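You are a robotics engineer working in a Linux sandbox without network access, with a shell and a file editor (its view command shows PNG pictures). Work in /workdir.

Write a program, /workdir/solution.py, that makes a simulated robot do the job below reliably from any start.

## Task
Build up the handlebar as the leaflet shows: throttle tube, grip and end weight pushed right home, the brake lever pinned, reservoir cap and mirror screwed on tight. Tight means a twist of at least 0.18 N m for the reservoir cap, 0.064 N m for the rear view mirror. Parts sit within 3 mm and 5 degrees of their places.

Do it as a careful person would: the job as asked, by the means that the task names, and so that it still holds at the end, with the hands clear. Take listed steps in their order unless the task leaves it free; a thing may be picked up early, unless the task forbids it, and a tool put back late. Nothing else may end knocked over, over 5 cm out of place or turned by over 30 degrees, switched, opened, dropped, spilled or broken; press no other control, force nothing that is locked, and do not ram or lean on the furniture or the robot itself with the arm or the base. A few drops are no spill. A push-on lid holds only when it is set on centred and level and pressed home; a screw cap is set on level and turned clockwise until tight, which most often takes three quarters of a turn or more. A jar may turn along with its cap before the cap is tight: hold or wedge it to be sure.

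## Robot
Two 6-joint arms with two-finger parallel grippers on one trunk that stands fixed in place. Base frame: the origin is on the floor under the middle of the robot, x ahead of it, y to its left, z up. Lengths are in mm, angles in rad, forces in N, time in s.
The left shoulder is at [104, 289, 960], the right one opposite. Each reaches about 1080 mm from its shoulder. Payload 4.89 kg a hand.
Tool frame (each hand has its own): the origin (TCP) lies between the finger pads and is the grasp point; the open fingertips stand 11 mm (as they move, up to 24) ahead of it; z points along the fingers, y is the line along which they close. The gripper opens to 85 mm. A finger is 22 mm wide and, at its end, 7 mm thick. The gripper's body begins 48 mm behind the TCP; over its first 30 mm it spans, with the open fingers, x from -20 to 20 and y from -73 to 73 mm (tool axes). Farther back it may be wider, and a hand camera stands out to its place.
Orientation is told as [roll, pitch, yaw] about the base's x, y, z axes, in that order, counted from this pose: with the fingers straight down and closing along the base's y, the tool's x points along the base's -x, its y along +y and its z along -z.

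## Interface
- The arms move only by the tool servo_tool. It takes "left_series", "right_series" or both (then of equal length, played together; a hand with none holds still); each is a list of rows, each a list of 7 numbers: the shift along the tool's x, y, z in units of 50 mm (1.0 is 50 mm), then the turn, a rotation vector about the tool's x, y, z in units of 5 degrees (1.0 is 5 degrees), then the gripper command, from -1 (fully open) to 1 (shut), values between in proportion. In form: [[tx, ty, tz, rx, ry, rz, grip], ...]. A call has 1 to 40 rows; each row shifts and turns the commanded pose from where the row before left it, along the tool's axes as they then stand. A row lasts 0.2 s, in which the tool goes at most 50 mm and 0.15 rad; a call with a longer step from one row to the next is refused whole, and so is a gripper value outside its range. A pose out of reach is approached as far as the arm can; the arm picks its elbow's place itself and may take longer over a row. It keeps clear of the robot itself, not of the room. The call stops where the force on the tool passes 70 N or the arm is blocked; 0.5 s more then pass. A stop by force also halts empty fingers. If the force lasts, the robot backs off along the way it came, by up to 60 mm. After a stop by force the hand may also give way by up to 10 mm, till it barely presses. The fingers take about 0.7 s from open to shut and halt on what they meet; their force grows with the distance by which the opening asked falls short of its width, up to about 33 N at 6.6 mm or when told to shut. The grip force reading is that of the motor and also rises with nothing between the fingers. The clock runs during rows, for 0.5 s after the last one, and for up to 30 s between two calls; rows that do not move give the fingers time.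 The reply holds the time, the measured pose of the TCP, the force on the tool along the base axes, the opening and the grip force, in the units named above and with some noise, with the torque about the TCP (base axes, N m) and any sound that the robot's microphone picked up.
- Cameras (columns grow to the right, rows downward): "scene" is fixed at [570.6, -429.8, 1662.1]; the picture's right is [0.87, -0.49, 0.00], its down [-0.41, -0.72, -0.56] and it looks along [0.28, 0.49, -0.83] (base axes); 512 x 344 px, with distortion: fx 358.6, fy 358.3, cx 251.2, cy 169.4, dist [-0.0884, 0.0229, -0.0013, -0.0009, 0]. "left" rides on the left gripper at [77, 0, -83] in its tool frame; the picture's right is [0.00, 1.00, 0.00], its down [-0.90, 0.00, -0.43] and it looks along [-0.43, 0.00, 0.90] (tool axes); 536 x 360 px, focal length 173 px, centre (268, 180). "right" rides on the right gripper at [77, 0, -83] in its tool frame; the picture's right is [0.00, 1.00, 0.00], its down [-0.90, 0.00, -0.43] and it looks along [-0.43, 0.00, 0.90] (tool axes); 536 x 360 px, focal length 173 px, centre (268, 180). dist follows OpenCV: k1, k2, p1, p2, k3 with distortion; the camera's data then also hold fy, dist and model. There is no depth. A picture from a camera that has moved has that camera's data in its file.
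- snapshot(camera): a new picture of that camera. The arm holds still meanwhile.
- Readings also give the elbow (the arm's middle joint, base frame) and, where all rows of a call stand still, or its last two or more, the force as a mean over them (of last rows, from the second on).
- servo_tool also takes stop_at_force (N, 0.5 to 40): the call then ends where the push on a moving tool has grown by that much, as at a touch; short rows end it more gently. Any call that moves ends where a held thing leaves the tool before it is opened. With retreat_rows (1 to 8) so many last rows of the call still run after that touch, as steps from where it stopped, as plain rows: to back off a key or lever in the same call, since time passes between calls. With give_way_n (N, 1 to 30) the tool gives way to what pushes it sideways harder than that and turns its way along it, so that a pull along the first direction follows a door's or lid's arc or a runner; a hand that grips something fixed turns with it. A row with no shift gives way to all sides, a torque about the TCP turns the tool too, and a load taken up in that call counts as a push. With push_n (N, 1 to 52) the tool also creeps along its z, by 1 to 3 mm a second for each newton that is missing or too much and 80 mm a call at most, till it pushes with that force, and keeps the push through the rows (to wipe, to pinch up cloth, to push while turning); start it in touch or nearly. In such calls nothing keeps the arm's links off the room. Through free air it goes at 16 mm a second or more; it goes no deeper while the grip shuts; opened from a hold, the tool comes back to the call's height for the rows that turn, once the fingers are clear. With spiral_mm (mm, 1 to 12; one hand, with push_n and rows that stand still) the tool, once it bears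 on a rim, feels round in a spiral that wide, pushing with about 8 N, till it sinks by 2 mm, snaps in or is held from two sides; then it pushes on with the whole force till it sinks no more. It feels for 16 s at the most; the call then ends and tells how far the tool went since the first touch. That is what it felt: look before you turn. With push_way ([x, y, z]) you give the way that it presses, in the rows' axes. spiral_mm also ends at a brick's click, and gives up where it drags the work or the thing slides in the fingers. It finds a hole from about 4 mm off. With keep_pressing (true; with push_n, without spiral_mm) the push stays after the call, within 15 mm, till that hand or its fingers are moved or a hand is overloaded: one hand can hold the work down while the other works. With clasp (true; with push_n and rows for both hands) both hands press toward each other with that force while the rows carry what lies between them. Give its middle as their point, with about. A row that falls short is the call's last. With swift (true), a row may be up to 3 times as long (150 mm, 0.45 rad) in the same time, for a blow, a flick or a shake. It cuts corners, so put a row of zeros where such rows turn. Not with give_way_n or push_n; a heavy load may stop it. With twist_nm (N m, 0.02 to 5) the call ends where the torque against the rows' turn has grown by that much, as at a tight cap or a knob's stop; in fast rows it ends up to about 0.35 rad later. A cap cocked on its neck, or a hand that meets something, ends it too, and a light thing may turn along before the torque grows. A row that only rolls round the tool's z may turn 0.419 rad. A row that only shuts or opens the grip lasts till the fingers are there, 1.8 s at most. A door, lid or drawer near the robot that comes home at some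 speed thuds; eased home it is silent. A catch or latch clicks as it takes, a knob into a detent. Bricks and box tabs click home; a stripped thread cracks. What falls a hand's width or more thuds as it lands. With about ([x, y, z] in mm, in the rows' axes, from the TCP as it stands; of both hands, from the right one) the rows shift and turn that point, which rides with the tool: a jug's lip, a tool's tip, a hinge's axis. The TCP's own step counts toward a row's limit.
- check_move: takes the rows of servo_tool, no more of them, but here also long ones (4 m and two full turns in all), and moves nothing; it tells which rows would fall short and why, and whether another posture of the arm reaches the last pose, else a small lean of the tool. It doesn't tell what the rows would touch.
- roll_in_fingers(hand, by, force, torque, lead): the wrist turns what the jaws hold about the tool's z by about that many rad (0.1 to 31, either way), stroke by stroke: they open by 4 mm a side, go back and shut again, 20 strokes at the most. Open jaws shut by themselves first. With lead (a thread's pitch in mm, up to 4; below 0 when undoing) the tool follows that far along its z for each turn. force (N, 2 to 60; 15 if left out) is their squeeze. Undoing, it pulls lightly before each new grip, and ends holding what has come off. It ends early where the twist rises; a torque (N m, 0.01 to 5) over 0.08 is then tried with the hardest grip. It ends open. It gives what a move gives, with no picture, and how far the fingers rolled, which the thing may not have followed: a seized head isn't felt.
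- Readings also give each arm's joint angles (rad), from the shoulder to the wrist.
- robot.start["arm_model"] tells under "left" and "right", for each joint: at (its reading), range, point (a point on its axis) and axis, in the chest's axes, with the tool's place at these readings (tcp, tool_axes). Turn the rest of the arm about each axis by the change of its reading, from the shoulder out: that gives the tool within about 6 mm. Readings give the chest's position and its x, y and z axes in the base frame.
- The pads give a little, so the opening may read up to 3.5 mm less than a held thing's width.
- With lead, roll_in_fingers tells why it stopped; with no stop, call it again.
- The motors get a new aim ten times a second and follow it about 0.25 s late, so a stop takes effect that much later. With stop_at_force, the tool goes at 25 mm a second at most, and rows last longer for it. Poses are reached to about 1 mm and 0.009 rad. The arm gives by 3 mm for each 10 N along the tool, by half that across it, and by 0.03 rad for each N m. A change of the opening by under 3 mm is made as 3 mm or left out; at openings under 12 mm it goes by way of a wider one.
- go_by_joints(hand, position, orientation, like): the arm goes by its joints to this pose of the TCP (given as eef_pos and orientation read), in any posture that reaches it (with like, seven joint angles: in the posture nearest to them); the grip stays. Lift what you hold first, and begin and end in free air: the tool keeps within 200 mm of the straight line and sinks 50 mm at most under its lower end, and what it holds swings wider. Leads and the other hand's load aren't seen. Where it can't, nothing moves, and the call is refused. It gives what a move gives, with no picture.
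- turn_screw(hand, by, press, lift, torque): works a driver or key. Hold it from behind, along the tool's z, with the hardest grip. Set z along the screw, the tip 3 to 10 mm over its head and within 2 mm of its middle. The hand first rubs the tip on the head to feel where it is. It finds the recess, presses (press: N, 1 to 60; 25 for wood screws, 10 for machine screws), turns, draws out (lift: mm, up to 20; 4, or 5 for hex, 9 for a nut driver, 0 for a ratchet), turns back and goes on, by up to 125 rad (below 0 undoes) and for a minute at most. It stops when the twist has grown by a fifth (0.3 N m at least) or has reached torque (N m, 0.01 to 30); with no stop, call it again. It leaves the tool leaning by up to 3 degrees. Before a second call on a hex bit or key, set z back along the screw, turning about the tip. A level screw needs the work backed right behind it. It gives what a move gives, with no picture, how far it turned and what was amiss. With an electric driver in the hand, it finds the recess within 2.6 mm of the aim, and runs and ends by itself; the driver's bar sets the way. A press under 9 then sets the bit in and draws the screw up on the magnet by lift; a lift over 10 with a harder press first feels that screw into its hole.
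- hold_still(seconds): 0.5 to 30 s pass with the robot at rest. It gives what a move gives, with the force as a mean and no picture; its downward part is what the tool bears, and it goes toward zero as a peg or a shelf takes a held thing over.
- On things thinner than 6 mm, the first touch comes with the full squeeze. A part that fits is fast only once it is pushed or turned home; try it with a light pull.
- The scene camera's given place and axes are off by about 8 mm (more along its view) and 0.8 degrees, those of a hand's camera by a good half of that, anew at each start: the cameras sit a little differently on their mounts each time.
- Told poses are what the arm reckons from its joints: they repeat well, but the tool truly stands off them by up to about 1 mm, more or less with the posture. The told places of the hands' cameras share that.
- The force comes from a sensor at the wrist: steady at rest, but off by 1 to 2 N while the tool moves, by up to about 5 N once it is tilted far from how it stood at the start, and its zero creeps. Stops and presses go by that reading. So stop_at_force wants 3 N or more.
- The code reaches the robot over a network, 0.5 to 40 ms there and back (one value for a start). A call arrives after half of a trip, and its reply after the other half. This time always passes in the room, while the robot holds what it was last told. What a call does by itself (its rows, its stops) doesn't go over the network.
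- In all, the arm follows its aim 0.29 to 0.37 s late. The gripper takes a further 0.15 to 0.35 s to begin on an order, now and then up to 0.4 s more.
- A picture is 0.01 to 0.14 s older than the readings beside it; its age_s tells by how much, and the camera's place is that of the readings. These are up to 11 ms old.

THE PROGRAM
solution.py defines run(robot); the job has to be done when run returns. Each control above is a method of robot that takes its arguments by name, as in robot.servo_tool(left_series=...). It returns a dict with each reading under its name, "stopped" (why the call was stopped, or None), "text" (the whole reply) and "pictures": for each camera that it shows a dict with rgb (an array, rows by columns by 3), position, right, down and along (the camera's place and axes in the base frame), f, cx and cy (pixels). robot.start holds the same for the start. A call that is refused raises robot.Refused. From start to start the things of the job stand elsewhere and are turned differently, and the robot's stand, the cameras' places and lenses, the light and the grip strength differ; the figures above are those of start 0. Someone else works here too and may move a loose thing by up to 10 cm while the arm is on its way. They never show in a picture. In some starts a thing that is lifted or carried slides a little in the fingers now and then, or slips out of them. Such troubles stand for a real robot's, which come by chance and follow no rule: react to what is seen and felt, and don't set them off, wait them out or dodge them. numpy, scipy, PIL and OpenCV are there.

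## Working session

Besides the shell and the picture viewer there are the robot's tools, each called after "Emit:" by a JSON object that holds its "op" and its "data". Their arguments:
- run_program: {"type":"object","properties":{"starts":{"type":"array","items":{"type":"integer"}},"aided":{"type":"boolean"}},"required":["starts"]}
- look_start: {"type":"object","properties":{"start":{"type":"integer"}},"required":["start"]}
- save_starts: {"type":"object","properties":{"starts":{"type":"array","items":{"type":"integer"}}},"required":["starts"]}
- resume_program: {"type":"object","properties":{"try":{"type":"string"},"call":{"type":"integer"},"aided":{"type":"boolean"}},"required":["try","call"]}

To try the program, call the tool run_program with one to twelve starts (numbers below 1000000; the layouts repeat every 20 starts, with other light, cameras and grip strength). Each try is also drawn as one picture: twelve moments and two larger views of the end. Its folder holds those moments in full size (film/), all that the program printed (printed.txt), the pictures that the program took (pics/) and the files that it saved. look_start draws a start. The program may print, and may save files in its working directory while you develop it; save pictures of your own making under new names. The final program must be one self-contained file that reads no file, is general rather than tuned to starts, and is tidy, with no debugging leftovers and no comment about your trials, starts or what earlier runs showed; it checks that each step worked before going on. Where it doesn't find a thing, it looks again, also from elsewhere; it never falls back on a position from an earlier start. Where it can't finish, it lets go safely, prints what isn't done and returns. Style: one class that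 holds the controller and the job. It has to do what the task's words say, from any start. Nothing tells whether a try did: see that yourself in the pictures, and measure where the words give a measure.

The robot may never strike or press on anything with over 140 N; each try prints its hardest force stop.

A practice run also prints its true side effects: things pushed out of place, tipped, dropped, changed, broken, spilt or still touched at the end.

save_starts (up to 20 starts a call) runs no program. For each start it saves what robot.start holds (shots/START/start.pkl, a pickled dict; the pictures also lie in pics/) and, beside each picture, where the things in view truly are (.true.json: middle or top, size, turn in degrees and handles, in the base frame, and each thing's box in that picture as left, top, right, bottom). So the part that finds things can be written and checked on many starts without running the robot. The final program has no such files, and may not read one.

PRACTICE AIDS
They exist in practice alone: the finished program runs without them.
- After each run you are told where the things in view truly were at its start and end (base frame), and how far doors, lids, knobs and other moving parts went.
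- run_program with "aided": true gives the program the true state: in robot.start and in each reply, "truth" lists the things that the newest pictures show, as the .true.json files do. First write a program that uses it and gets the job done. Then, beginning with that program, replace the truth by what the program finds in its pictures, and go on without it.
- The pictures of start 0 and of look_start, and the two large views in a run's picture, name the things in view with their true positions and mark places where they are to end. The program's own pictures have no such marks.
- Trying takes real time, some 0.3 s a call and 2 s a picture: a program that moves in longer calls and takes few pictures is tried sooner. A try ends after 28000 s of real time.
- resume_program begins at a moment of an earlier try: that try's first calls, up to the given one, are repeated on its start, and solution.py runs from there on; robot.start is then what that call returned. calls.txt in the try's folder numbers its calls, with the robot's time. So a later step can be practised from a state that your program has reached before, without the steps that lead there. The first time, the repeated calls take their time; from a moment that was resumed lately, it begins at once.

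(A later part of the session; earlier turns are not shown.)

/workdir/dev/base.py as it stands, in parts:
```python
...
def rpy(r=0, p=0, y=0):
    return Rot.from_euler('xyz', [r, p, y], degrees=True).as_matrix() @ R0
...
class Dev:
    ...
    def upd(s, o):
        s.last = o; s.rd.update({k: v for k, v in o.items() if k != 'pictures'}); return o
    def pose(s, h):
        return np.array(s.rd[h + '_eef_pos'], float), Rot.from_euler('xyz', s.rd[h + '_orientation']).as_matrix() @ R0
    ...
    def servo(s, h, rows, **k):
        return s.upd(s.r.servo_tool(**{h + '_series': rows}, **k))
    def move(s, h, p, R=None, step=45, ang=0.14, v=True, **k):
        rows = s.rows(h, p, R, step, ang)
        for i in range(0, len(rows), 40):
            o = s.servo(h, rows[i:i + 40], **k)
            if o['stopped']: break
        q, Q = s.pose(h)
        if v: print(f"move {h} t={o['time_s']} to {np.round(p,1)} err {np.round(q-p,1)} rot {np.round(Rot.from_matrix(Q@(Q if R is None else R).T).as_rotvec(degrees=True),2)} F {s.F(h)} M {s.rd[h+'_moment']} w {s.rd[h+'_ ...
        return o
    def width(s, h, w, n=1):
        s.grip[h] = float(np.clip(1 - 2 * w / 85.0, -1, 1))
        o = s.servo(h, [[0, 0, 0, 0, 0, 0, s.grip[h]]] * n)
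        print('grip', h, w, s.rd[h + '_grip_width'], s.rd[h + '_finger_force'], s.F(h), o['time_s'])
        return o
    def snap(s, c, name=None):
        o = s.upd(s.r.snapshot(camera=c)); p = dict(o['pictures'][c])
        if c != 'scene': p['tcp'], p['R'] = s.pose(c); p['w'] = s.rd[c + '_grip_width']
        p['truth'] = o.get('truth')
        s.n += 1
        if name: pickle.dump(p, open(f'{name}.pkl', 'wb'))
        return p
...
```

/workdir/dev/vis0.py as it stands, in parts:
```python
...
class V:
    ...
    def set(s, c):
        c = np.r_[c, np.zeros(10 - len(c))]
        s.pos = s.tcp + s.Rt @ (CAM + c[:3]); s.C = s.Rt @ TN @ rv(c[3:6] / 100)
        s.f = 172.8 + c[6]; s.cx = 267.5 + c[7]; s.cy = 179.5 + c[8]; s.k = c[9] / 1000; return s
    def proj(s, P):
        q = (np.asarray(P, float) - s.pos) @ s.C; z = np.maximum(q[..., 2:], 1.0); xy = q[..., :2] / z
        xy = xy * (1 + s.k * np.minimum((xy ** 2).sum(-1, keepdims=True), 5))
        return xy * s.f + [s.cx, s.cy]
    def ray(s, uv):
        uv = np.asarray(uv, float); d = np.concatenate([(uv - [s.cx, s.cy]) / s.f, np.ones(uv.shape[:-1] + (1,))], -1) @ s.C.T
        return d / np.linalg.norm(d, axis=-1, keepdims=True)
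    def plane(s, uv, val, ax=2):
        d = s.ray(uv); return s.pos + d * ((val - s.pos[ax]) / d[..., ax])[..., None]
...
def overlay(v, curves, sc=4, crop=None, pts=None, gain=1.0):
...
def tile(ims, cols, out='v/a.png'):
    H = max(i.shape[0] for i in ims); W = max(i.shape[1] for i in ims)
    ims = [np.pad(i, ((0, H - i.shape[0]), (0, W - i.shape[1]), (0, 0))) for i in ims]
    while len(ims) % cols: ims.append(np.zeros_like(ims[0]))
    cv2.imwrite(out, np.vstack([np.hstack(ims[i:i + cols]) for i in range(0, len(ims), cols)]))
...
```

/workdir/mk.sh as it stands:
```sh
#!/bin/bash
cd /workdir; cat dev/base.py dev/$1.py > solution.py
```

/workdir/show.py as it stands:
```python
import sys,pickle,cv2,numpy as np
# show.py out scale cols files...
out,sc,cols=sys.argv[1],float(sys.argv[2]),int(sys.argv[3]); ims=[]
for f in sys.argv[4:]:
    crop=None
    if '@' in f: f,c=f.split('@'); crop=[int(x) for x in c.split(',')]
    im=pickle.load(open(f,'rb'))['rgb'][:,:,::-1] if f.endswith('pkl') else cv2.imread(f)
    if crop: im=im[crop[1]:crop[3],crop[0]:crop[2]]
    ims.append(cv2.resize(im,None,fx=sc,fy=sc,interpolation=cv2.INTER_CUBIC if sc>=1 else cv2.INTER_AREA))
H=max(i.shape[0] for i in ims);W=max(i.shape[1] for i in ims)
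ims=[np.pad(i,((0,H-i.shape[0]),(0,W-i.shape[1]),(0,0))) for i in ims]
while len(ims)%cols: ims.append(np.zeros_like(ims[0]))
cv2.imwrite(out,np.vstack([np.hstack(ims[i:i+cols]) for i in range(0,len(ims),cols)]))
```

```bash
cd /workdir; cat > m0.py <<'E'
import os; os.environ['OMP_NUM_THREADS']='1'; os.environ['OPENBLAS_NUM_THREADS']='1'
exec(open('dev/base.py').read()); exec(open('dev/vis0.py').read())
cal=pickle.load(open('cal9.pkl','rb')); W={}
for hand,names in [('right',['003_start9/top0','003_start9/top1','003_start9/leaf1']+['004_start9/'+n for n in 'h0 h1 h2 h3 h4 l0 l1 t0 w0'.split()]),('left',['004_start9/'+n for n in 'g0 d0 m0 h5 h6'.split()])]:
    for n in names:
        v=V(pickle.load(open(f'runs/{n}.pkl','rb')),'tcp'); v.tcp=v.tcp-cal[hand][6:9]; W[n.split('/')[1]]=v.set(cal[hand][:6])
def tri(**o):
    A=np.zeros((3,3));b=np.zeros(3);U={}
    for n,(u,w) in o.items():
        U[n]=np.array([u%965+.5,w%648+.5])/1.8-.5; d=W[n].ray(U[n]); M=np.eye(3)-np.outer(d,d); A+=M; b+=M@W[n].pos
    X=np.linalg.solve(A,b); return X,[np.linalg.norm(W[n].proj(X)-U[n]).round(1).item() for n in o]
E
cat > t5.py <<'E'
exec(open('m0.py').read())
print('boss',tri(h6=(1400,849),h0=(555,307),top1=(1478,962),top0=(583,921)))
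print('fork',tri(h6=(1364,929),h0=(504,355),h1=(1435,473),h5=(424,1041),leaf1=(1542,29)))
print('res',tri(h6=(1487,955),h5=(413,972),top0=(621,974),leaf1=(1668,40)))
print('red',tri(h6=(1288,845),h0=(462,299),h1=(1493,467)))
print('bolt',tri(h6=(1580,846),h5=(319,883),h0=(696,297)))
print('barend',tri(h4=(488,436),h1=(1500,245),h3=(1875,940)))
print('leverhole',tri(l0=(1575,298),h2=(418,687),h1=(1348,156),h4=(307,292)))
print('ball',tri(l0=(1278,345),h0=(110,392),leaf1=(1108,144)))
print('holder',tri(l0=(1676,356),h2=(369,831),h3=(1263,801)))
print('pin',tri(l0=(1688,419),h2=(294,881),h3=(1180,860)))
print('socket',tri(d0=(445,525),m0=(1417,330),h6=(1688,1005),h0=(761,399)))
for n,u in [('h6',(1238,755)),('h6',(1568,755)),('h6',(1278,943)),('h6',(1544,943)),('h2',(468,953)),('h2',(474,1168))]:
    print([W[n].plane(np.array([u[0]%965+.5,u[1]%648+.5])/1.8-.5,z) for z in (6,8,10)])
tile([overlay(W['h6'],[],4,(140,60,380,210),gain=.6),overlay(W['h3'],[],4,(220,190,460,340),gain=.6),overlay(W['h2'],[],4,(200,190,440,340),gain=.6),overlay(W['leaf1'],[],4,(220,0,460,150),gain=.6)],2)
E
python3 t5.py
```

```text
boss (array([ -0.17,  73.5 , 112.66]), [0.5, 0.7, 0.5, 0.5])
fork (array([39.9 , 49.83, 90.44]), [0.3, 0.5, 0.6, 0.6, 0.7])
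res (array([ 43.5 , 110.13, 114.45]), [1.0, 0.7, 0.5, 0.9])
red (array([ -1.23,  26.59, 104.6 ]), [0.3, 0.3, 0.2])
bolt (array([ -0.11, 150.11,  99.17]), [0.2, 0.9, 0.7])
barend (array([   0.24, -117.45,   81.06]), [1.0, 0.2, 3.7])
leverhole (array([  94.94, -164.61,   20.05]), [0.3, 0.5, 0.2, 0.1])
ball (array([ 120.84, -308.12,   17.79]), [0.2, 0.1, 0.2])
holder (array([ 124.57, -109.66,   21.44]), [0.3, 0.7, 1.1])
pin (array([170.43, -84.69,  15.23]), [0.8, 0.3, 1.2])
socket (array([124.72, 290.56,  27.01]), [0.3, 0.7, 0.8, 0.7])
[array([-48.54, -39.79,   6.  ]), array([-48.21, -38.68,   8.  ]), array([-47.88, -37.58,  10.  ])]
[array([-48.31, 170.05,   6.  ]), array([-47.99, 169.4 ,   8.  ]), array([-47.66, 168.74,  10.  ])]
[array([ 78.21, -44.3 ,   6.  ]), array([ 77.47, -43.16,   8.  ]), array([ 76.74, -42.02,  10.  ])]
[array([ 78.96, 171.67,   6.  ]), array([ 78.21, 170.99,   8.  ]), array([ 77.47, 170.32,  10.  ])]
[array([ 77.23, -38.42,   6.  ]), array([ 77.14, -39.2 ,   8.  ]), array([ 77.05, -39.99,  10.  ])]
[array([ 76.3, 174.4,   6. ]), array([ 76.23, 171.31,   8.  ]), array([ 76.15, 168.21,  10.  ])]
```

View /workdir/v/a.png

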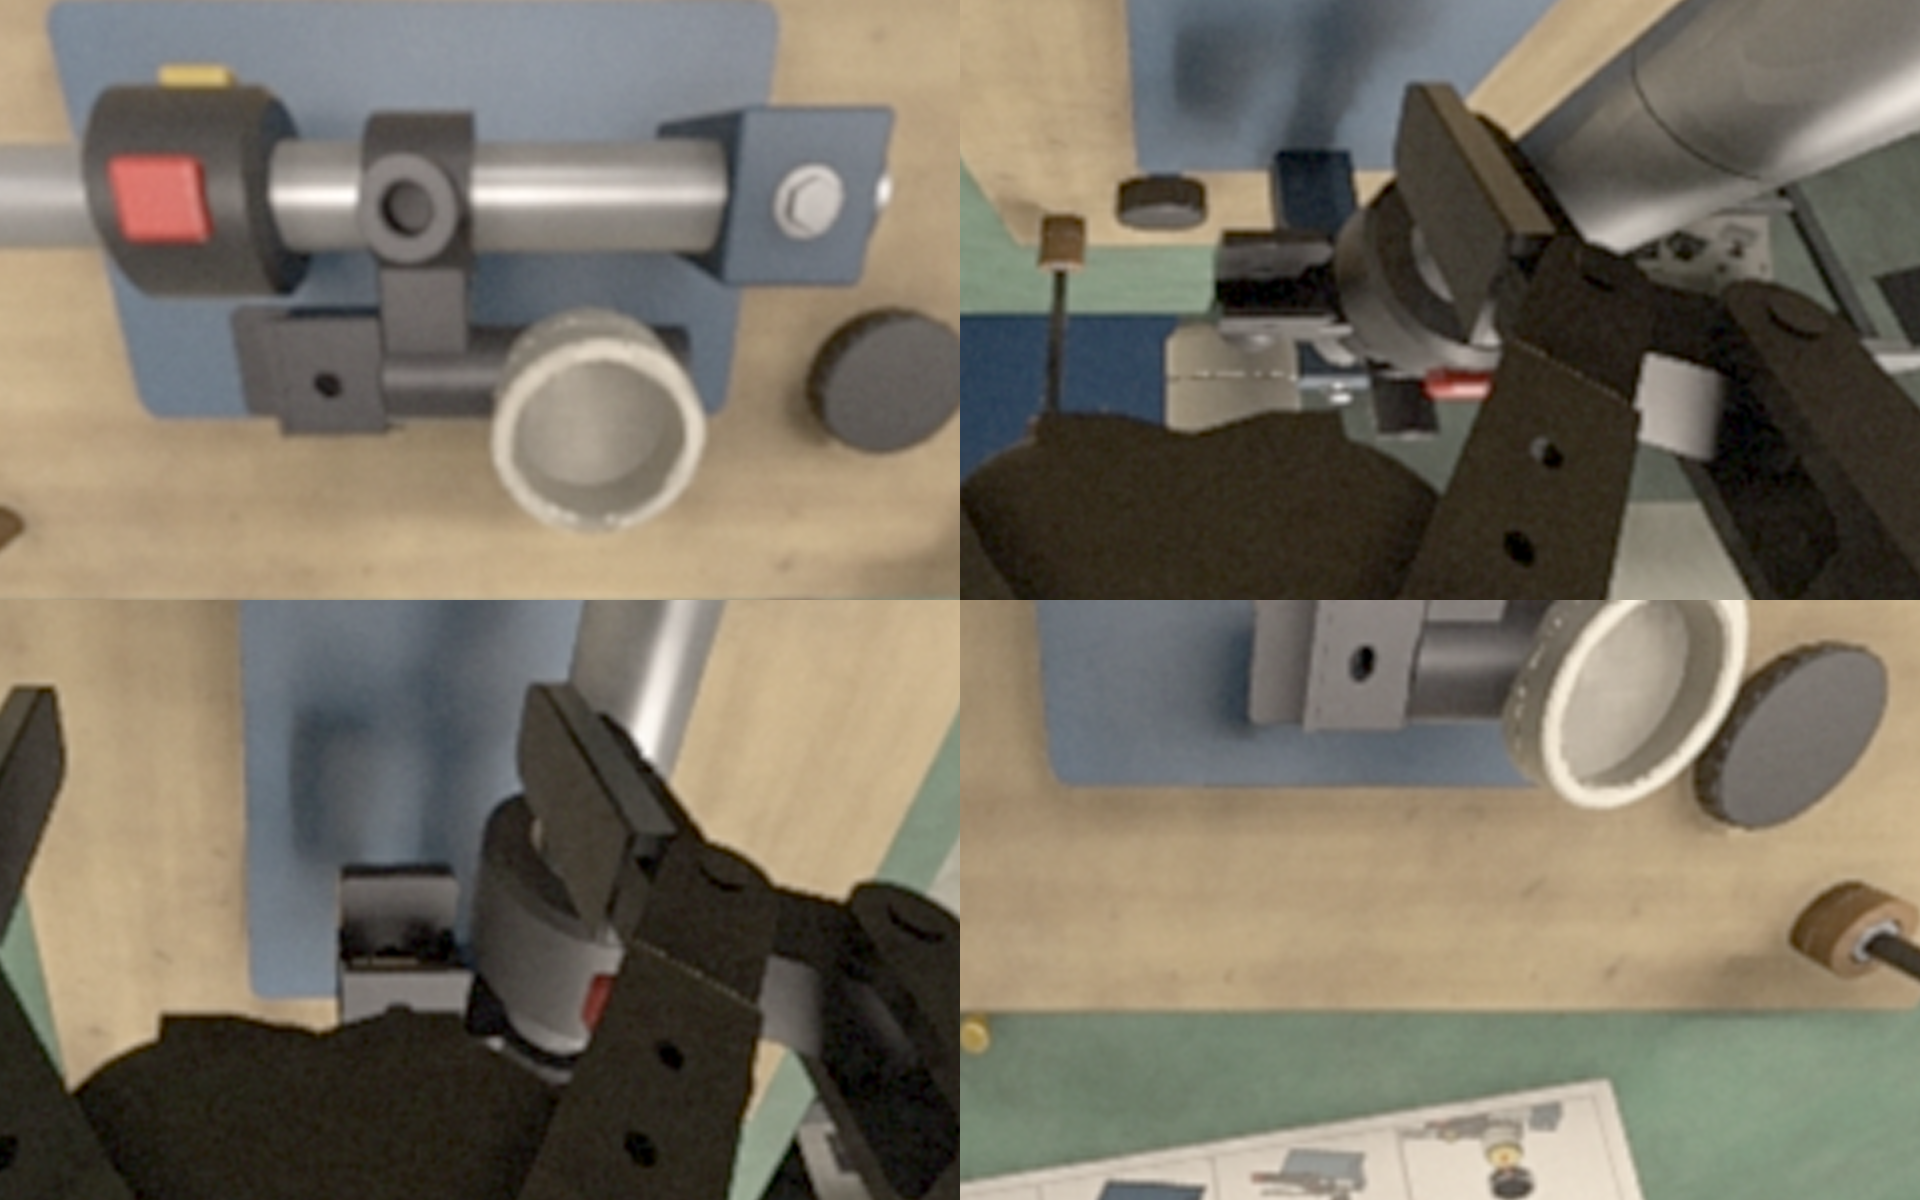

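```bash
cd /workdir; cat > dev/e3.py <<'E'
def run(robot):
    d = Dev(robot); B = np.array([804, -30, 754.]); h = 'right'
    d.move('left', [560, 480, 1100], rpy())
    d.move(h, B + [0, -200, 250], rpy(0, 0, 90))
    for i in range(4):
        o = d.upd(robot.hold_still(seconds=0.5)); print(o['right_eef_pos'], o['right_orientation'], o['right_contact_force'], o['right_moment'], o['right_grip_width'])
    for i in range(3):
        d.servo(h, [[0, 0, 0, 0, 0, 0, -1]]); print(d.pose(h)[0])
    for i in range(5):
        d.servo(h, [[0.006, 0, 0, 0, 0, 0, -1]]); print(d.pose(h)[0], d.rd['right_orientation'])
    d.move(h, B + [50, -50, 220], rpy(0, -70, 90))
    d.move(h, B + [50, 40, 170], rpy(0, -70, 90)); d.snap(h, 'f0')
    d.move(h, B + [50, 70, 150], rpy(0, -75, 90)); d.snap(h, 'f1')
    d.move(h, B + [50, -50, 220], rpy(0, -70, 90))
    d.move(h, B + [0, -110, 150], rpy(0, -70, 90)); d.snap(h, 'f2')
    d.move(h, B + [0, -250, 200], rpy(0, 0, 90))
    for w in [0, 20, 40, 60, 85]:
        d.width(h, w)
        d.move(h, B + [10, -270, 35], rpy(0, 0, 90))
        d.snap(h, f'w{w}')
        d.move(h, B + [10, -270, 0], rpy(0, 0, 90), step=1.5, stop_at_force=3)
        o = d.upd(robot.hold_still(seconds=0.5)); print('touch', w, o['right_eef_pos'], o['right_contact_force'])
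        d.move(h, B + [10, -270, 35], rpy(0, 0, 90))
    print(d.last['text'])
    d.move(h, B + [-95, -258, 100], rpy(0, 0, -90)); d.width(h, 50); d.snap(h, 't1')
    d.move(h, B + [-95, -265, 40], rpy(0, 0, -90)); d.width(h, 0); d.snap(h, 't2')
    d.move(h, B + [-95, -265, 92], rpy(0, 0, -90))
    d.move(h, B + [0, -200, 92], rpy(0, 0, -90)); d.snap(h, 't3')
    d.move(h, B + [0, -180, 92], rpy(0, 0, -90), step=2, stop_at_force=5); d.snap(h, 't4')
    d.move(h, B + [0, -40, 92], rpy(0, 0, -90), step=5, stop_at_force=10); print(d.last['text']); d.snap(h, 't5')
    print(d.last['truth'])
E
./mk.sh e3
```

```text
(no output)
```

Emit:
{"op": "run_program", "data": {"starts": [9], "aided": true}}

```text
start 9: the program ran to its end; ended at 87 s after 67 calls; force stops 0; side effects: none; picture: runs/005_start9/film.png
truly, at the start (base frame, mm): throttle tube middle [709.0, -288.0, 782.0], turned -39.0 degrees; rubber grip middle [709.0, 200.0, 786.0], turned -119.0 degrees; bar end weight middle [689.0, -126.0, 776.0], turned -93.0 degrees; brake lever middle [911.0, -265.0, 770.0], turned -90.0 degrees; pivot pin middle [974.0, -115.0, 756.0], turned -118.0 degrees; rubber diaphragm middle [777.0, 249.0, 760.0], turned -164.0 degrees; diaphragm plate middle [813.0, 320.0, 759.0], turned 178.0 degrees; reservoir cap middle [869.0, 195.0, 763.0], turned -90.0 degrees; rear view mirror middle [929.0, 265.0, 835.0], turned -90.0 degrees
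truly, at the end (base frame, mm): throttle tube middle [709.0, -288.0, 782.0], turned -11.0 degrees; rubber grip middle [709.0, 200.0, 786.0], turned -129.0 degrees; bar end weight middle [689.0, -126.0, 776.0], turned -93.0 degrees; brake lever middle [911.0, -265.0, 770.0], turned -90.0 degrees; pivot pin middle [974.0, -115.0, 756.0], turned -118.0 degrees; rubber diaphragm middle [777.0, 249.0, 760.0], turned -164.0 degrees; diaphragm plate middle [813.0, 320.0, 759.0], turned 178.0 degrees; reservoir cap middle [869.0, 195.0, 763.0], turned -90.0 degrees; rear view mirror middle [929.0, 265.0, 835.0], turned -90.0 degrees; handlebar board middle [804.0, -30.0, 761.0], turned -90.0 degrees; handlebar middle [819.0, -4.0, 812.0], turned -90.0 degrees; handlebar leaflet middle [1142.0, 18.0, 873.0], turned -79.0 degrees
width: 85.1
left_finger_force: 0.2
left_joint angles: [-0.389, -0.009, 0.0, 1.689, 1.681, 1.571, -0.391]
left_elbow: [58.9, 411.9, 1385.0]
right_eef_pos: [789.3, -195.8, 830.2]
right_orientation: [0.182, -0.042, -3.044]
right_contact_force: [-0.4, -0.9, -0.8]
right_moment: [0.11, -0.07, 0.03]
right_grip_width: 0.0
right_finger_force: 31.5
right_joint angles: [0.178, 0.843, 0.0, 1.175, 1.962, 1.749, -3.061]
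right_elbow: [371.1, -356.8, 1243.1]
right hand out of reach, approached as far as the arm can: row 11 (row 11: joint 6 at its end (1 is at the shoulder); short by 3.0 mm and 0.052 rad)
right joints allow a turn about the tool's z of: [6.109, 0.0]
chest position: [-0.1, -0.1, 959.9]
chest axes: [[1.0, 0.0, 0.0], [0.0, 1.0, 0.0], [0.0, 0.0, 1.0]]
[{'name': 'throttle tube', 'centre': [709.0, -288.0, 782.0], 'size': [34.0, 34.0, 125.0], 'yaw': -11.0, 'tilt': 90, 'foot_top_z': [765.0, 799.0]}, {'name': 'rubber grip', 'centre': [709.0, 200.0, 786.0], 'size': [44.0, 44.0, 119.0], 'yaw': -129.0, 'tilt': 90, 'foot_top_z': [764.0, 808.0]}, {'name': 'bar end weight', 'centre': [689.0, -126.0, 776.0], 'size': [30.0, 30.0, 60.0], 'yaw': -93.0, 'tilt': 90, 'foot_top_z': [761.0, 791.0]}, {'name': 'brake lever', 'centre': [911.0, -265.0, 770.0], 'size': [162.0, 46.0, 16.0], 'yaw': -90.0, 'tilt': 0, 'foot_top_z': [762.0, 778.0]}, {'name': 'pivot pin', 'centre': [974.0, -115.0, 756.0], 'size': [13.0, 13.0, 32.0], 'yaw': -118.0, 'tilt': 0, 'foot_top_z': [740.0, 772.0]}, {'name': 'rubber diaphragm', 'centre': [777.0, 249.0, 760.0], 'size': [40.0, 40.0, 12.0], 'yaw': -164.0, 'tilt': 0, 'foot_top_z': [754.0, 766.0]}, {'name': 'diaphragm plate', 'centre': [813.0, 320.0, 759.0], 'size': [38.0, 38.0, 11.0], 'yaw': 178.0, 'tilt': 0, 'foot_top_z': [754.0, 765.0]}, {'name': 'reservoir cap', 'centre': [869.0, 195.0, 763.0], 'size': [50.0, 50.0, 18.0], 'yaw': -90.0, 'tilt': 0, 'foot_top_z': [754.0, 772.0]}, {'name': 'rear view mirror', 'centre': [929.0, 265.0, 835.0], 'size': [96.0, 16.0, 161.0], 'yaw': -90.0, 'tilt': 0, 'foot_top_z': [755.0, 916.0]}, {'name': 'handlebar board', 'centre': [804.0, -30.0, 761.0], 'size': [720.0, 330.0, 43.0], 'yaw': -90.0, 'tilt': 0, 'foot_top_z': [740.0, 783.0]}, {'name':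 'handlebar', 'centre': [819.0, -4.0, 812.0], 'size': [288.0, 126.0, 116.0], 'yaw': -90.0, 'tilt': 0, 'foot_top_z': [754.0, 870.0]}, {'name': 'handlebar leaflet', 'centre': [1142.0, 18.0, 873.0], 'size': [420.0, 193.0, 265.0], 'yaw': -79.0, 'tilt': 0, 'foot_top_z': [740.0, 1005.0]}]
```

```bash
cd /workdir; D=runs/005_start9; grep -v -E "^(left_|right_|chest|time_s|\[\{)" $D/printed.txt | cut -c1-190;  python3 show.py v/a.png 1.7 2 $D/f0.pkl $D/f1.pkl $D/f2.pkl $D/w0.pkl
```

```text
move left t=1.8 to [ 560  480 1100] err [ 0.4  0.7 -0.1] rot [-0.17  0.   -0.11] F [ 0.4 -0.4  0.3] M [0.09, 0.05, 0.02] w 85.1 stop None
move right t=4.9 to [ 804. -230. 1004.] err [-0.4  0.4  0.4] rot [-0.    0.17  0.13] F [0.1 0.1 0.2] M [-0.02, -0.01, 0.02] w 85.1 stop None
[803.5, -229.7, 1004.4] [0.001, 0.0, 1.571] [0.1, -0.2, -0.2] [0.02, 0.01, 0.02] 85.1
[803.5, -229.7, 1004.3] [0.001, 0.0, 1.571] [0.1, 0.1, -0.1] [-0.02, 0.02, 0.01] 85.1
[803.5, -229.7, 1004.4] [0.001, 0.0, 1.571] [-0.3, 0.1, -0.4] [-0.03, -0.04, 0.02] 85.1
[803.5, -229.7, 1004.4] [0.001, 0.0, 1.571] [-0.2, 0.1, 0.1] [-0.02, -0.03, 0.02] 85.1
[ 803.5 -229.7 1004.4]
[ 803.5 -229.7 1004.4]
[ 803.5 -229.7 1004.4]
[ 803.5 -229.7 1004.4] [0.001, 0.0, 1.571]
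[ 803.5 -229.7 1004.4] [0.001, 0.0, 1.571]
[ 803.3 -230.9 1004.2] [0.001, 0.0, 1.571]
[ 803.3 -230.9 1004.2] [0.001, 0.0, 1.571]
[ 803.3 -230.9 1004.2] [0.001, 0.0, 1.571]
move right t=19.0 to [854. -80. 974.] err [ 0.1 -0.3  0.6] rot [-0.21 -0.08  0.08] F [-1.3  5.3  2.2] M [-0.58, -0.08, -0.26] w 85.1 stop None
move right t=20.3 to [854.  10. 924.] err [0.  0.3 0.8] rot [ 0.07 -0.02 -0.04] F [-0.8  5.6  2.2] M [-0.58, -0.07, -0.2] w 85.1 stop None
move right t=21.2 to [854.  40. 904.] err [ 0.5 -0.1 -0.9] rot [-0.11 -0.1  -0.09] F [-1.4  5.6  2.2] M [-0.52, -0.06, -0.28] w 85.1 stop None
move right t=22.8 to [854. -80. 974.] err [ 0.  -0.1  0. ] rot [0.59 0.27 0.14] F [-1.4  5.8  1.1] M [-0.45, -0.07, -0.29] w 85.1 stop None
move right t=24.1 to [ 804. -140.  904.] err [ 0.  -0.9  0.4] rot [-0.33 -0.32 -0.1 ] F [-1.1  5.6  2.2] M [-0.59, -0.06, -0.24] w 85.1 stop None
move right t=26.6 to [ 804. -280.  954.] err [ 0.4  0.4 -0.2] rot [-0.    0.23  0.01] F [0.  0.3 0.1] M [-0.05, 0.03, -0.01] w 85.1 stop None
grip right 0 0.0 31.9 [0.2 0.3 0.2] 28.4
move right t=29.9 to [ 814. -300.  789.] err [-0.4  0.   0.1] rot [-0.    0.11  0.01] F [0.2 0.3 0.4] M [-0.05, 0.02, 0.01] w 0.0 stop None
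move right t=32.5 to [ 814. -300.  754.] err [ 0.2  0.1 23.5] rot [-0.11 -0.    0.01] F [0.1 0.  0.9] M [0.03, 0.03, 0.02] w 0.0 stop stopped in row 10 (right hand): the force on the tool ch
touch 0 [814.2, -299.9, 777.5] [-0.2, -0.2, 0.3]
move right t=34.4 to [ 814. -300.  789.] err [-0.1  0.1 -0.4] rot [-0.11  0.11  0.01] F [0.1 0.1 0. ] M [-0.02, 0.02, -0.01] w 0.0 stop None
grip right 20 20.0 0.0 [-0.2  0.  -0.2] 35.9
move right t=36.8 to [ 814. -300.  789.] err [-0.1  0.1 -0.1] rot [-0.11  0.11  0.01] F [-0.5  0.2  0. ] M [-0.03, -0.07, -0.01] w 20.0 stop None
move right t=39.4 to [ 814. -300.  754.] err [ 0.2  0.1 24. ] rot [-0.11 -0.    0.01] F [0.1 0.2 1. ] M [-0.03, 0.01, 0.02] w 20.0 stop stopped in row 10 (right hand): the force on the tool 
touch 20 [814.2, -299.9, 778.0] [0.1, 0.1, 0.7]
move right t=41.3 to [ 814. -300.  789.] err [-0.7  0.  -0.7] rot [-0.11  0.11  0.01] F [0.1 0.2 0.1] M [-0.01, 0.02, -0.01] w 20.0 stop None
grip right 40 40.0 0.0 [-0.1  0.4  0.1] 42.6
move right t=43.5 to [ 814. -300.  789.] err [ 0.5 -0.1  0.6] rot [-0.11 -0.4   0.01] F [0.1 0.1 0. ] M [0.0, 0.01, -0.01] w 40.0 stop None
move right t=46.4 to [ 814. -300.  754.] err [ 0.4 -0.1 22.1] rot [-0.11  0.11  0.01] F [-0.2  0.1  1.1] M [-0.01, -0.01, 0.02] w 40.0 stop stopped in row 12 (right hand): the force on the t
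touch 40 [814.5, -300.1, 776.1] [0.1, 0.3, 0.5]
move right t=48.4 to [ 814. -300.  789.] err [-0.3  0.1 -0.4] rot [-0.11  0.11  0.01] F [ 0.   0.2 -0.1] M [-0.03, 0.0, -0.01] w 40.0 stop None
grip right 60 60.0 0.1 [ 0.   0.5 -0.1] 49.7
move right t=50.6 to [ 814. -300.  789.] err [-0.2 -0.1  0.4] rot [ 0.29 -0.29  0.01] F [ 0.2 -0.2 -0.1] M [0.03, 0.03, -0.02] w 60.0 stop None
move right t=53.9 to [ 814. -300.  754.] err [ 0.4  0.2 18.6] rot [ 0.23 -0.17  0.01] F [0.1 0.2 0.8] M [-0.02, 0.03, 0.0] w 60.0 stop stopped in row 14 (right hand): the force on the tool c
touch 60 [814.4, -299.8, 772.6] [-0.3, 0.5, 0.9]
move right t=55.8 to [ 814. -300.  789.] err [-0.5 -0.1  0.1] rot [-0.23 -0.17  0.01] F [ 0.1 -0.1  0. ] M [0.02, 0.02, -0.02] w 60.0 stop None
grip right 85 84.9 0.1 [ 0.2  0.1 -0.1] 57.1
move right t=58.0 to [ 814. -300.  789.] err [-0.3  0.   0.2] rot [0.29 0.29 0.01] F [ 0.3 -0.1 -0.1] M [0.01, 0.03, 0.0] w 84.9 stop None
move right t=62.4 to [ 814. -300.  754.] err [ 0.2 -0.1 10.6] rot [0.23 0.11 0.01] F [-0.7  0.4  1. ] M [-0.06, -0.03, 0.0] w 84.9 stop stopped in row 19 (right hand): the force on the tool 
touch 85 [814.3, -300.1, 764.6] [-0.3, 0.0, 0.8]
move right t=64.4 to [ 814. -300.  789.] err [-0.1  0.   0.1] rot [-0.23 -0.11  0.01] F [-0.2  0.8  0.1] M [-0.12, -0.03, -0.02] w 84.9 stop None
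right joints allow a turn about the tool's z of: [4.538, -1.396]
move right t=67.5 to [ 709. -288.  854.] err [ 54.4  -3.7 -34.9] rot [  0.11  -0.51 -95.02] F [ 0.   0.  -0.4] M [0.02, -0.01, 0.0] w 84.9 stop None
grip right 50 49.9 0.0 [ 0.   0.  -0.6] 69.0
move right t=70.0 to [ 709. -295.  794.] err [54.7  4.3 25.4] rot [  0.11  -0.51 -95.02] F [ 0.2 -0.3 -0.2] M [0.06, 0.03, 0.0] w 49.9 stop None
grip right 0 0.0 31.2 [ 0.2 -0.3 -0.4] 71.7
move right t=72.6 to [ 709. -295.  846.] err [ 53.6   5.8 -26.7] rot [ -0.21  -0.81 -94.56] F [-0.2  0.   0.1] M [0.01, -0.04, 0.0] w 0.0 stop None
move right t=73.5 to [ 804. -230.  846.] err [-40.5 -58.7 -25.6] rot [ -0.22  -0.81 -94.68] F [ 0.1 -0.1 -0.3] M [0.02, 0.02, -0.01] w 0.0 stop None
move right t=84.4 to [ 804. -210.  846.] err [-17.2  -9.9 -18. ] rot [ -8.92  -5.81 -86.  ] F [-0.4 -0.5 -0.5] M [0.05, -0.05, 0.02] w 0.0 stop None
move right t=87.3 to [804. -70. 846.] err [ -14.7 -125.8  -15.8] rot [ -9.62  -6.7  -83.92] F [-0.4 -0.9 -0.8] M [0.11, -0.07, 0.03] w 0.0 stop None
right hand out of reach, approached as far as the arm can: row 11 (row 11: joint 6 at its end (1 is at the shoulder); short by 3.0 mm and 0.052 rad)
right joints allow a turn about the tool's z of: [6.109, 0.0]
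```

View /workdir/v/a.png

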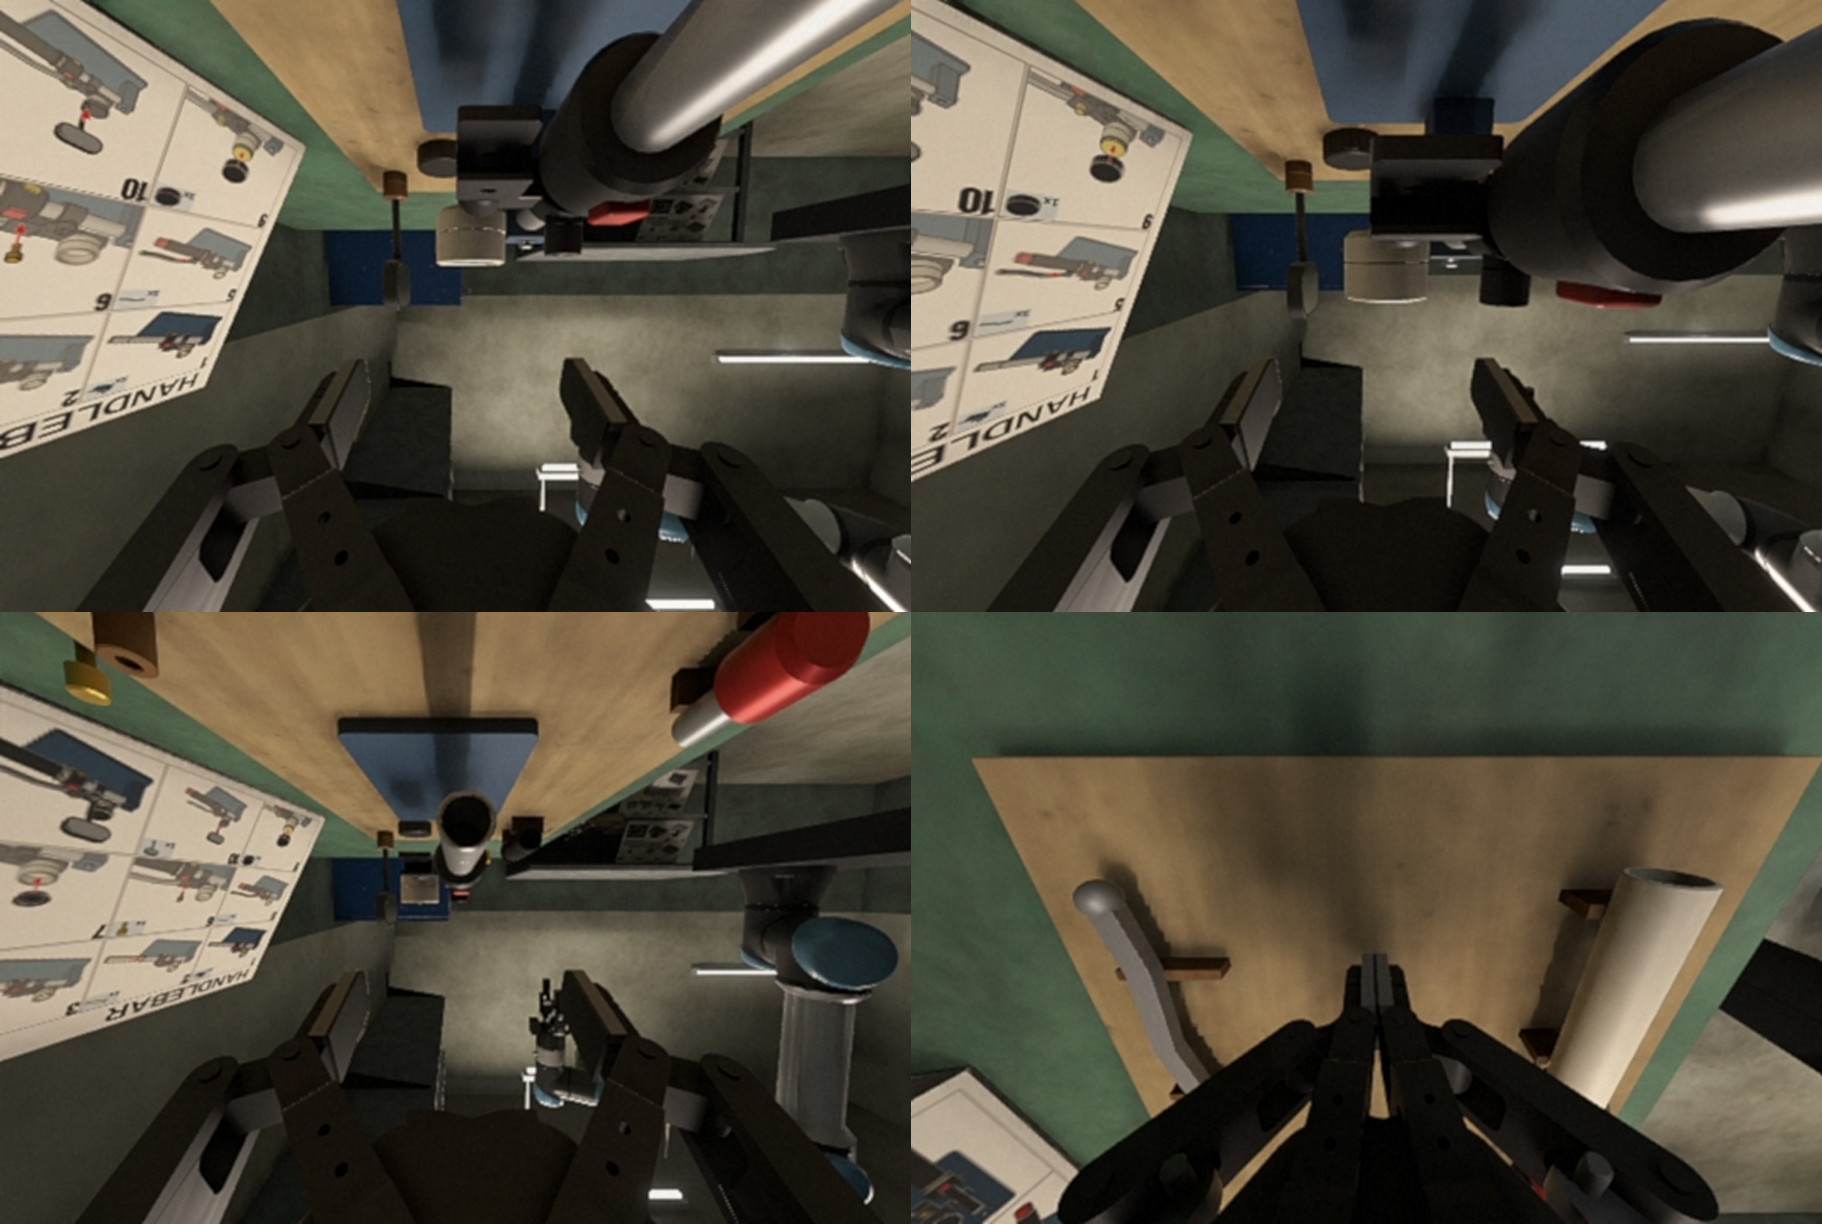

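```bash
cd /workdir; cat > dev/e4.py <<'E'
def run(robot):
    np.set_printoptions(precision=2, suppress=True, linewidth=170)
    d = Dev(robot); B = np.array([804, -30, 754.]); h = 'right'
    p0, R0_ = d.pose(h)
    cmd = (p0, R0_)
    def go(p, R, step=45, extra=0, tag='', **k):
        nonlocal cmd
        rows = d.rows(h, np.array(p, float), R, step, start=cmd) + [[0, 0, 0, 0, 0, 0, -1]] * extra
        o = d.servo(h, rows, **k); cmd = (np.array(p, float), R); q, Q = d.pose(h)
        print(tag, np.array(p) - B, 'err', q - p, Rot.from_matrix(Q @ R.T).as_rotvec(degrees=True), o['time_s'])
    R = rpy(0, 0, 90); c = B + [0, -200, 150]
    go(c, R)
    for i in range(3):
        go(c + [0, 0, 20], R, tag='up'); go(c, R, tag='back')
    for i in range(3):
        go(c + [0, 3, 0], R, tag='side'); go(c, R, tag='back')
    for i in range(1, 12): go(c + [.25 * i, 0, 0], R, tag='x')
    for i in range(1, 6): go(c + [2.75 - .6 * i, 0, 0], R, tag='-x')
    for i in range(1, 7): go(c + [0, 0, -2 * i], R, tag='z')
    for i in range(1, 5): go(c + [0, 0, -12 - 5 * i], R, step=.5, tag='zslow')
    for i in range(1, 5): go(c + [0, 0, -32 + 5 * i], R, step=.5, tag='zforce', stop_at_force=5)
    for i in range(1, 5): go(c + [0, 5 * i, -12], R, step=5, extra=3, tag='extra')
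    for i in range(1, 7): go(c + [0, 20, -12], rpy(0, .2 * i, 90), tag='rot')
E
./mk.sh e4
```

```text
(no output)
```

Emit:
{"op": "run_program", "data": {"starts": [9]}}

```text
start 9: the program ran to its end; ended at 67 s after 53 calls; force stops 0; side effects: none; picture: runs/006_start9/film.png
truly, at the start (base frame, mm): throttle tube middle [709.0, -288.0, 782.0], turned -39.0 degrees; rubber grip middle [709.0, 200.0, 786.0], turned -119.0 degrees; bar end weight middle [689.0, -126.0, 776.0], turned -93.0 degrees; brake lever middle [911.0, -265.0, 770.0], turned -90.0 degrees; pivot pin middle [974.0, -115.0, 756.0], turned -118.0 degrees; rubber diaphragm middle [777.0, 249.0, 760.0], turned -164.0 degrees; diaphragm plate middle [813.0, 320.0, 759.0], turned 178.0 degrees; reservoir cap middle [869.0, 195.0, 763.0], turned -90.0 degrees; rear view mirror middle [929.0, 265.0, 835.0], turned -90.0 degrees
truly, at the end (base frame, mm): throttle tube middle [709.0, -288.0, 782.0], turned -39.0 degrees; rubber grip middle [709.0, 200.0, 786.0], turned -119.0 degrees; bar end weight middle [689.0, -126.0, 776.0], turned -93.0 degrees; brake lever middle [911.0, -265.0, 770.0], turned -90.0 degrees; pivot pin middle [974.0, -115.0, 756.0], turned -118.0 degrees; rubber diaphragm middle [777.0, 249.0, 760.0], turned -164.0 degrees; diaphragm plate middle [813.0, 320.0, 759.0], turned 178.0 degrees; reservoir cap middle [869.0, 195.0, 763.0], turned -90.0 degrees; rear view mirror middle [929.0, 265.0, 835.0], turned -90.0 degrees; handlebar board middle [804.0, -30.0, 761.0], turned -90.0 degrees; handlebar middle [819.0, -4.0, 812.0], turned -90.0 degrees; handlebar leaflet middle [1142.0, 18.0, 873.0], turned -79.0 degrees
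r [-0.7  0.9  0. ] [-0.17 -0.11 -0.1 ] 19.6
x [   1.75 -200.    150.  ] err [ 0.25  0.8  -0.3 ] [-0.17 -0.11 -0.1 ] 20.5
x [   2. -200.  150.] err [ 0.   0.8 -0.2] [-0.17 -0.11 -0.1 ] 21.4
x [   2.25 -200.    150.  ] err [-0.25  0.8  -0.2 ] [-0.17 -0.11 -0.1 ] 22.3
x [   2.5 -200.   150. ] err [-0.5  0.8 -0.2] [-0.17 -0.11 -0.1 ] 23.2
x [   2.75 -200.    150.  ] err [-0.75  0.8  -0.2 ] [-0.17 -0.11 -0.1 ] 24.2
-x [   2.15 -200.    150.  ] err [-0.15  0.8  -0.2 ] [-0.17 -0.11 -0.1 ] 25.1
-x [   1.55 -200.    150.  ] err [-0.75  0.9  -0.2 ] [-0.17 -0.11 -0.1 ] 26.0
-x [   0.95 -200.    150.  ] err [-0.25  0.9  -0.3 ] [-0.17 -0.11 -0.1 ] 26.9
-x [   0.35 -200.    150.  ] err [-0.55  0.8  -0.1 ] [-0.17 -0.11 -0.1 ] 27.8
-x [  -0.25 -200.    150.  ] err [ 0.05  0.8  -0.1 ] [-0.17 -0.11 -0.1 ] 28.7
z [   0. -200.  148.] err [-0.3  1.  -0.1] [-0.17 -0.11 -0.1 ] 29.6
z [   0. -200.  146.] err [-0.3  0.7 -0.2] [-0.17 -0.11 -0.1 ] 30.6
z [   0. -200.  144.] err [-0.2  0.8 -0.3] [-0.17 -0.11 -0.1 ] 31.5
z [   0. -200.  142.] err [-0.2  1.  -0.3] [-0.17 -0.11 -0.1 ] 32.4
z [   0. -200.  140.] err [-0.4  0.7 -0.5] [-0.17 -0.11 -0.1 ] 33.3
z [   0. -200.  138.] err [-0.3  0.6 -0.5] [-0.17 -0.11 -0.1 ] 34.2
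zslow [   0. -200.  133.] err [-0.2  0.6 -0.4] [-0.17 -0.11 -0.1 ] 36.9
zslow [   0. -200.  128.] err [-0.5  0.8  0.1] [-0.17 -0.11 -0.1 ] 39.6
zslow [   0. -200.  123.] err [-0.3  0.6 -0.2] [-0.17 -0.11 -0.1 ] 42.3
zslow [   0. -200.  118.] err [-0.3  0.3 -0.1] [-0.17 -0.11 -0.1 ] 45.0
zforce [   0. -200.  123.] err [-0.8  0.6 -0.4] [-0.17 -0.11 -0.1 ] 47.8
zforce [   0. -200.  128.] err [-0.9  0.5 -0.8] [-0.17 -0.11 -0.1 ] 50.5
zforce [   0. -200.  133.] err [-1.   0.4 -0.6] [-0.17 -0.11 -0.1 ] 53.2
zforce [   0. -200.  138.] err [-0.6  0.4 -0.3] [-0.17 -0.11 -0.1 ] 55.9
extra [   0. -195.  138.] err [-0.6  0.5 -0.2] [-0.17 -0.11 -0.1 ] 57.4
extra [   0. -190.  138.] err [-0.6  0.6 -0.1] [-0.17 -0.11 -0.1 ] 58.9
extra [   0. -185.  138.] err [-0.5  0.7  0. ] [-0.17 -0.11 -0.1 ] 60.5
extra [   0. -180.  138.] err [-0.3  0.7  0.1] [-0.17 -0.11 -0.1 ] 62.0
rot [   0. -180.  138.] err [-0.3  0.6  0.1] [ 0.03 -0.11 -0.1 ] 62.9
rot [   0. -180.  138.] err [-0.3  0.6  0.1] [ 0.23 -0.11 -0.1 ] 63.8
rot [   0. -180.  138.] err [-0.3  0.6  0.1] [-0.09 -0.11 -0.1 ] 64.7
rot [   0. -180.  138.] err [-0.3  0.7  0.1] [ 0.11 -0.11 -0.1 ] 65.6
rot [   0. -180.  138.] err [-0.3  0.7  0.1] [ 0.31 -0.11 -0.1 ] 66.5
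rot [   0. -180.  138.] err [-0.3  0.9  0.1] [-0.   -0.11 -0.1 ] 67.4
```

```bash
cd /workdir; cat runs/006_start9/printed.txt
```

```text
 [   0. -200.  150.] err [ 0.1  0.2 -0.3] [-0.29 -0.    0.01] 3.1
up [   0. -200.  170.] err [-0.1  0.2 -0.2] [-0.17 -0.11 -0.1 ] 4.1
back [   0. -200.  150.] err [0.1 0.2 0.2] [-0.17 -0.11 -0.1 ] 5.0
up [   0. -200.  170.] err [-0.1  0.2 -0.9] [-0.17 -0.11 -0.1 ] 5.9
back [   0. -200.  150.] err [-0.4  0.5 -0.1] [-0.17 -0.11 -0.1 ] 6.8
up [   0. -200.  170.] err [-0.3  0.  -0.6] [-0.17 -0.11 -0.1 ] 7.7
back [   0. -200.  150.] err [-0.2  0.  -0.1] [-0.17 -0.11 -0.1 ] 8.6
side [   0. -197.  150.] err [-0.4  0.5 -0.3] [-0.29 -0.11 -0.1 ] 9.5
back [   0. -200.  150.] err [-0.5  0.3 -0.4] [-0.17 -0.11 -0.1 ] 10.4
side [   0. -197.  150.] err [-0.2  0.1 -0.3] [-0.29 -0.11 -0.1 ] 11.4
back [   0. -200.  150.] err [-0.3  0.3 -0.3] [-0.17 -0.11 -0.1 ] 12.3
side [   0. -197.  150.] err [-0.2  0.2 -0.3] [-0.29 -0.11 -0.1 ] 13.2
back [   0. -200.  150.] err [-0.4  0.9 -0.4] [-0.17 -0.11 -0.1 ] 14.1
x [   0.25 -200.    150.  ] err [-0.55  0.8  -0.3 ] [-0.17 -0.11 -0.1 ] 15.0
x [   0.5 -200.   150. ] err [0.3 0.9 0. ] [-0.17 -0.11 -0.1 ] 15.9
x [   0.75 -200.    150.  ] err [0.05 0.9  0.  ] [-0.17 -0.11 -0.1 ] 16.9
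x [   1. -200.  150.] err [-0.2  0.9  0. ] [-0.17 -0.11 -0.1 ] 17.8
x [   1.25 -200.    150.  ] err [-0.45  0.9   0.  ] [-0.17 -0.11 -0.1 ] 18.7
x [   1.5 -200.   150. ] err [-0.7  0.9  0. ] [-0.17 -0.11 -0.1 ] 19.6
x [   1.75 -200.    150.  ] err [ 0.25  0.8  -0.3 ] [-0.17 -0.11 -0.1 ] 20.5
x [   2. -200.  150.] err [ 0.   0.8 -0.2] [-0.17 -0.11 -0.1 ] 21.4
x [   2.25 -200.    150.  ] err [-0.25  0.8  -0.2 ] [-0.17 -0.11 -0.1 ] 22.3
x [   2.5 -200.   150. ] err [-0.5  0.8 -0.2] [-0.17 -0.11 -0.1 ] 23.2
x [   2.75 -200.    150.  ] err [-0.75  0.8  -0.2 ] [-0.17 -0.11 -0.1 ] 24.2
-x [   2.15 -200.    150.  ] err [-0.15  0.8  -0.2 ] [-0.17 -0.11 -0.1 ] 25.1
-x [   1.55 -200.    150.  ] err [-0.75  0.9  -0.2 ] [-0.17 -0.11 -0.1 ] 26.0
-x [   0.95 -200.    150.  ] err [-0.25  0.9  -0.3 ] [-0.17 -0.11 -0.1 ] 26.9
-x [   0.35 -200.    150.  ] err [-0.55  0.8  -0.1 ] [-0.17 -0.11 -0.1 ] 27.8
-x [  -0.25 -200.    150.  ] err [ 0.05  0.8  -0.1 ] [-0.17 -0.11 -0.1 ] 28.7
z [   0. -200.  148.] err [-0.3  1.  -0.1] [-0.17 -0.11 -0.1 ] 29.6
z [   0. -200.  146.] err [-0.3  0.7 -0.2] [-0.17 -0.11 -0.1 ] 30.6
z [   0. -200.  144.] err [-0.2  0.8 -0.3] [-0.17 -0.11 -0.1 ] 31.5
z [   0. -200.  142.] err [-0.2  1.  -0.3] [-0.17 -0.11 -0.1 ] 32.4
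z [   0. -200.  140.] err [-0.4  0.7 -0.5] [-0.17 -0.11 -0.1 ] 33.3
z [   0. -200.  138.] err [-0.3  0.6 -0.5] [-0.17 -0.11 -0.1 ] 34.2
zslow [   0. -200.  133.] err [-0.2  0.6 -0.4] [-0.17 -0.11 -0.1 ] 36.9
zslow [   0. -200.  128.] err [-0.5  0.8  0.1] [-0.17 -0.11 -0.1 ] 39.6
zslow [   0. -200.  123.] err [-0.3  0.6 -0.2] [-0.17 -0.11 -0.1 ] 42.3
zslow [   0. -200.  118.] err [-0.3  0.3 -0.1] [-0.17 -0.11 -0.1 ] 45.0
zforce [   0. -200.  123.] err [-0.8  0.6 -0.4] [-0.17 -0.11 -0.1 ] 47.8
zforce [   0. -200.  128.] err [-0.9  0.5 -0.8] [-0.17 -0.11 -0.1 ] 50.5
zforce [   0. -200.  133.] err [-1.   0.4 -0.6] [-0.17 -0.11 -0.1 ] 53.2
zforce [   0. -200.  138.] err [-0.6  0.4 -0.3] [-0.17 -0.11 -0.1 ] 55.9
extra [   0. -195.  138.] err [-0.6  0.5 -0.2] [-0.17 -0.11 -0.1 ] 57.4
extra [   0. -190.  138.] err [-0.6  0.6 -0.1] [-0.17 -0.11 -0.1 ] 58.9
extra [   0. -185.  138.] err [-0.5  0.7  0. ] [-0.17 -0.11 -0.1 ] 60.5
extra [   0. -180.  138.] err [-0.3  0.7  0.1] [-0.17 -0.11 -0.1 ] 62.0
rot [   0. -180.  138.] err [-0.3  0.6  0.1] [ 0.03 -0.11 -0.1 ] 62.9
rot [   0. -180.  138.] err [-0.3  0.6  0.1] [ 0.23 -0.11 -0.1 ] 63.8
rot [   0. -180.  138.] err [-0.3  0.6  0.1] [-0.09 -0.11 -0.1 ] 64.7
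rot [   0. -180.  138.] err [-0.3  0.7  0.1] [ 0.11 -0.11 -0.1 ] 65.6
rot [   0. -180.  138.] err [-0.3  0.7  0.1] [ 0.31 -0.11 -0.1 ] 66.5
rot [   0. -180.  138.] err [-0.3  0.9  0.1] [-0.   -0.11 -0.1 ] 67.4
```

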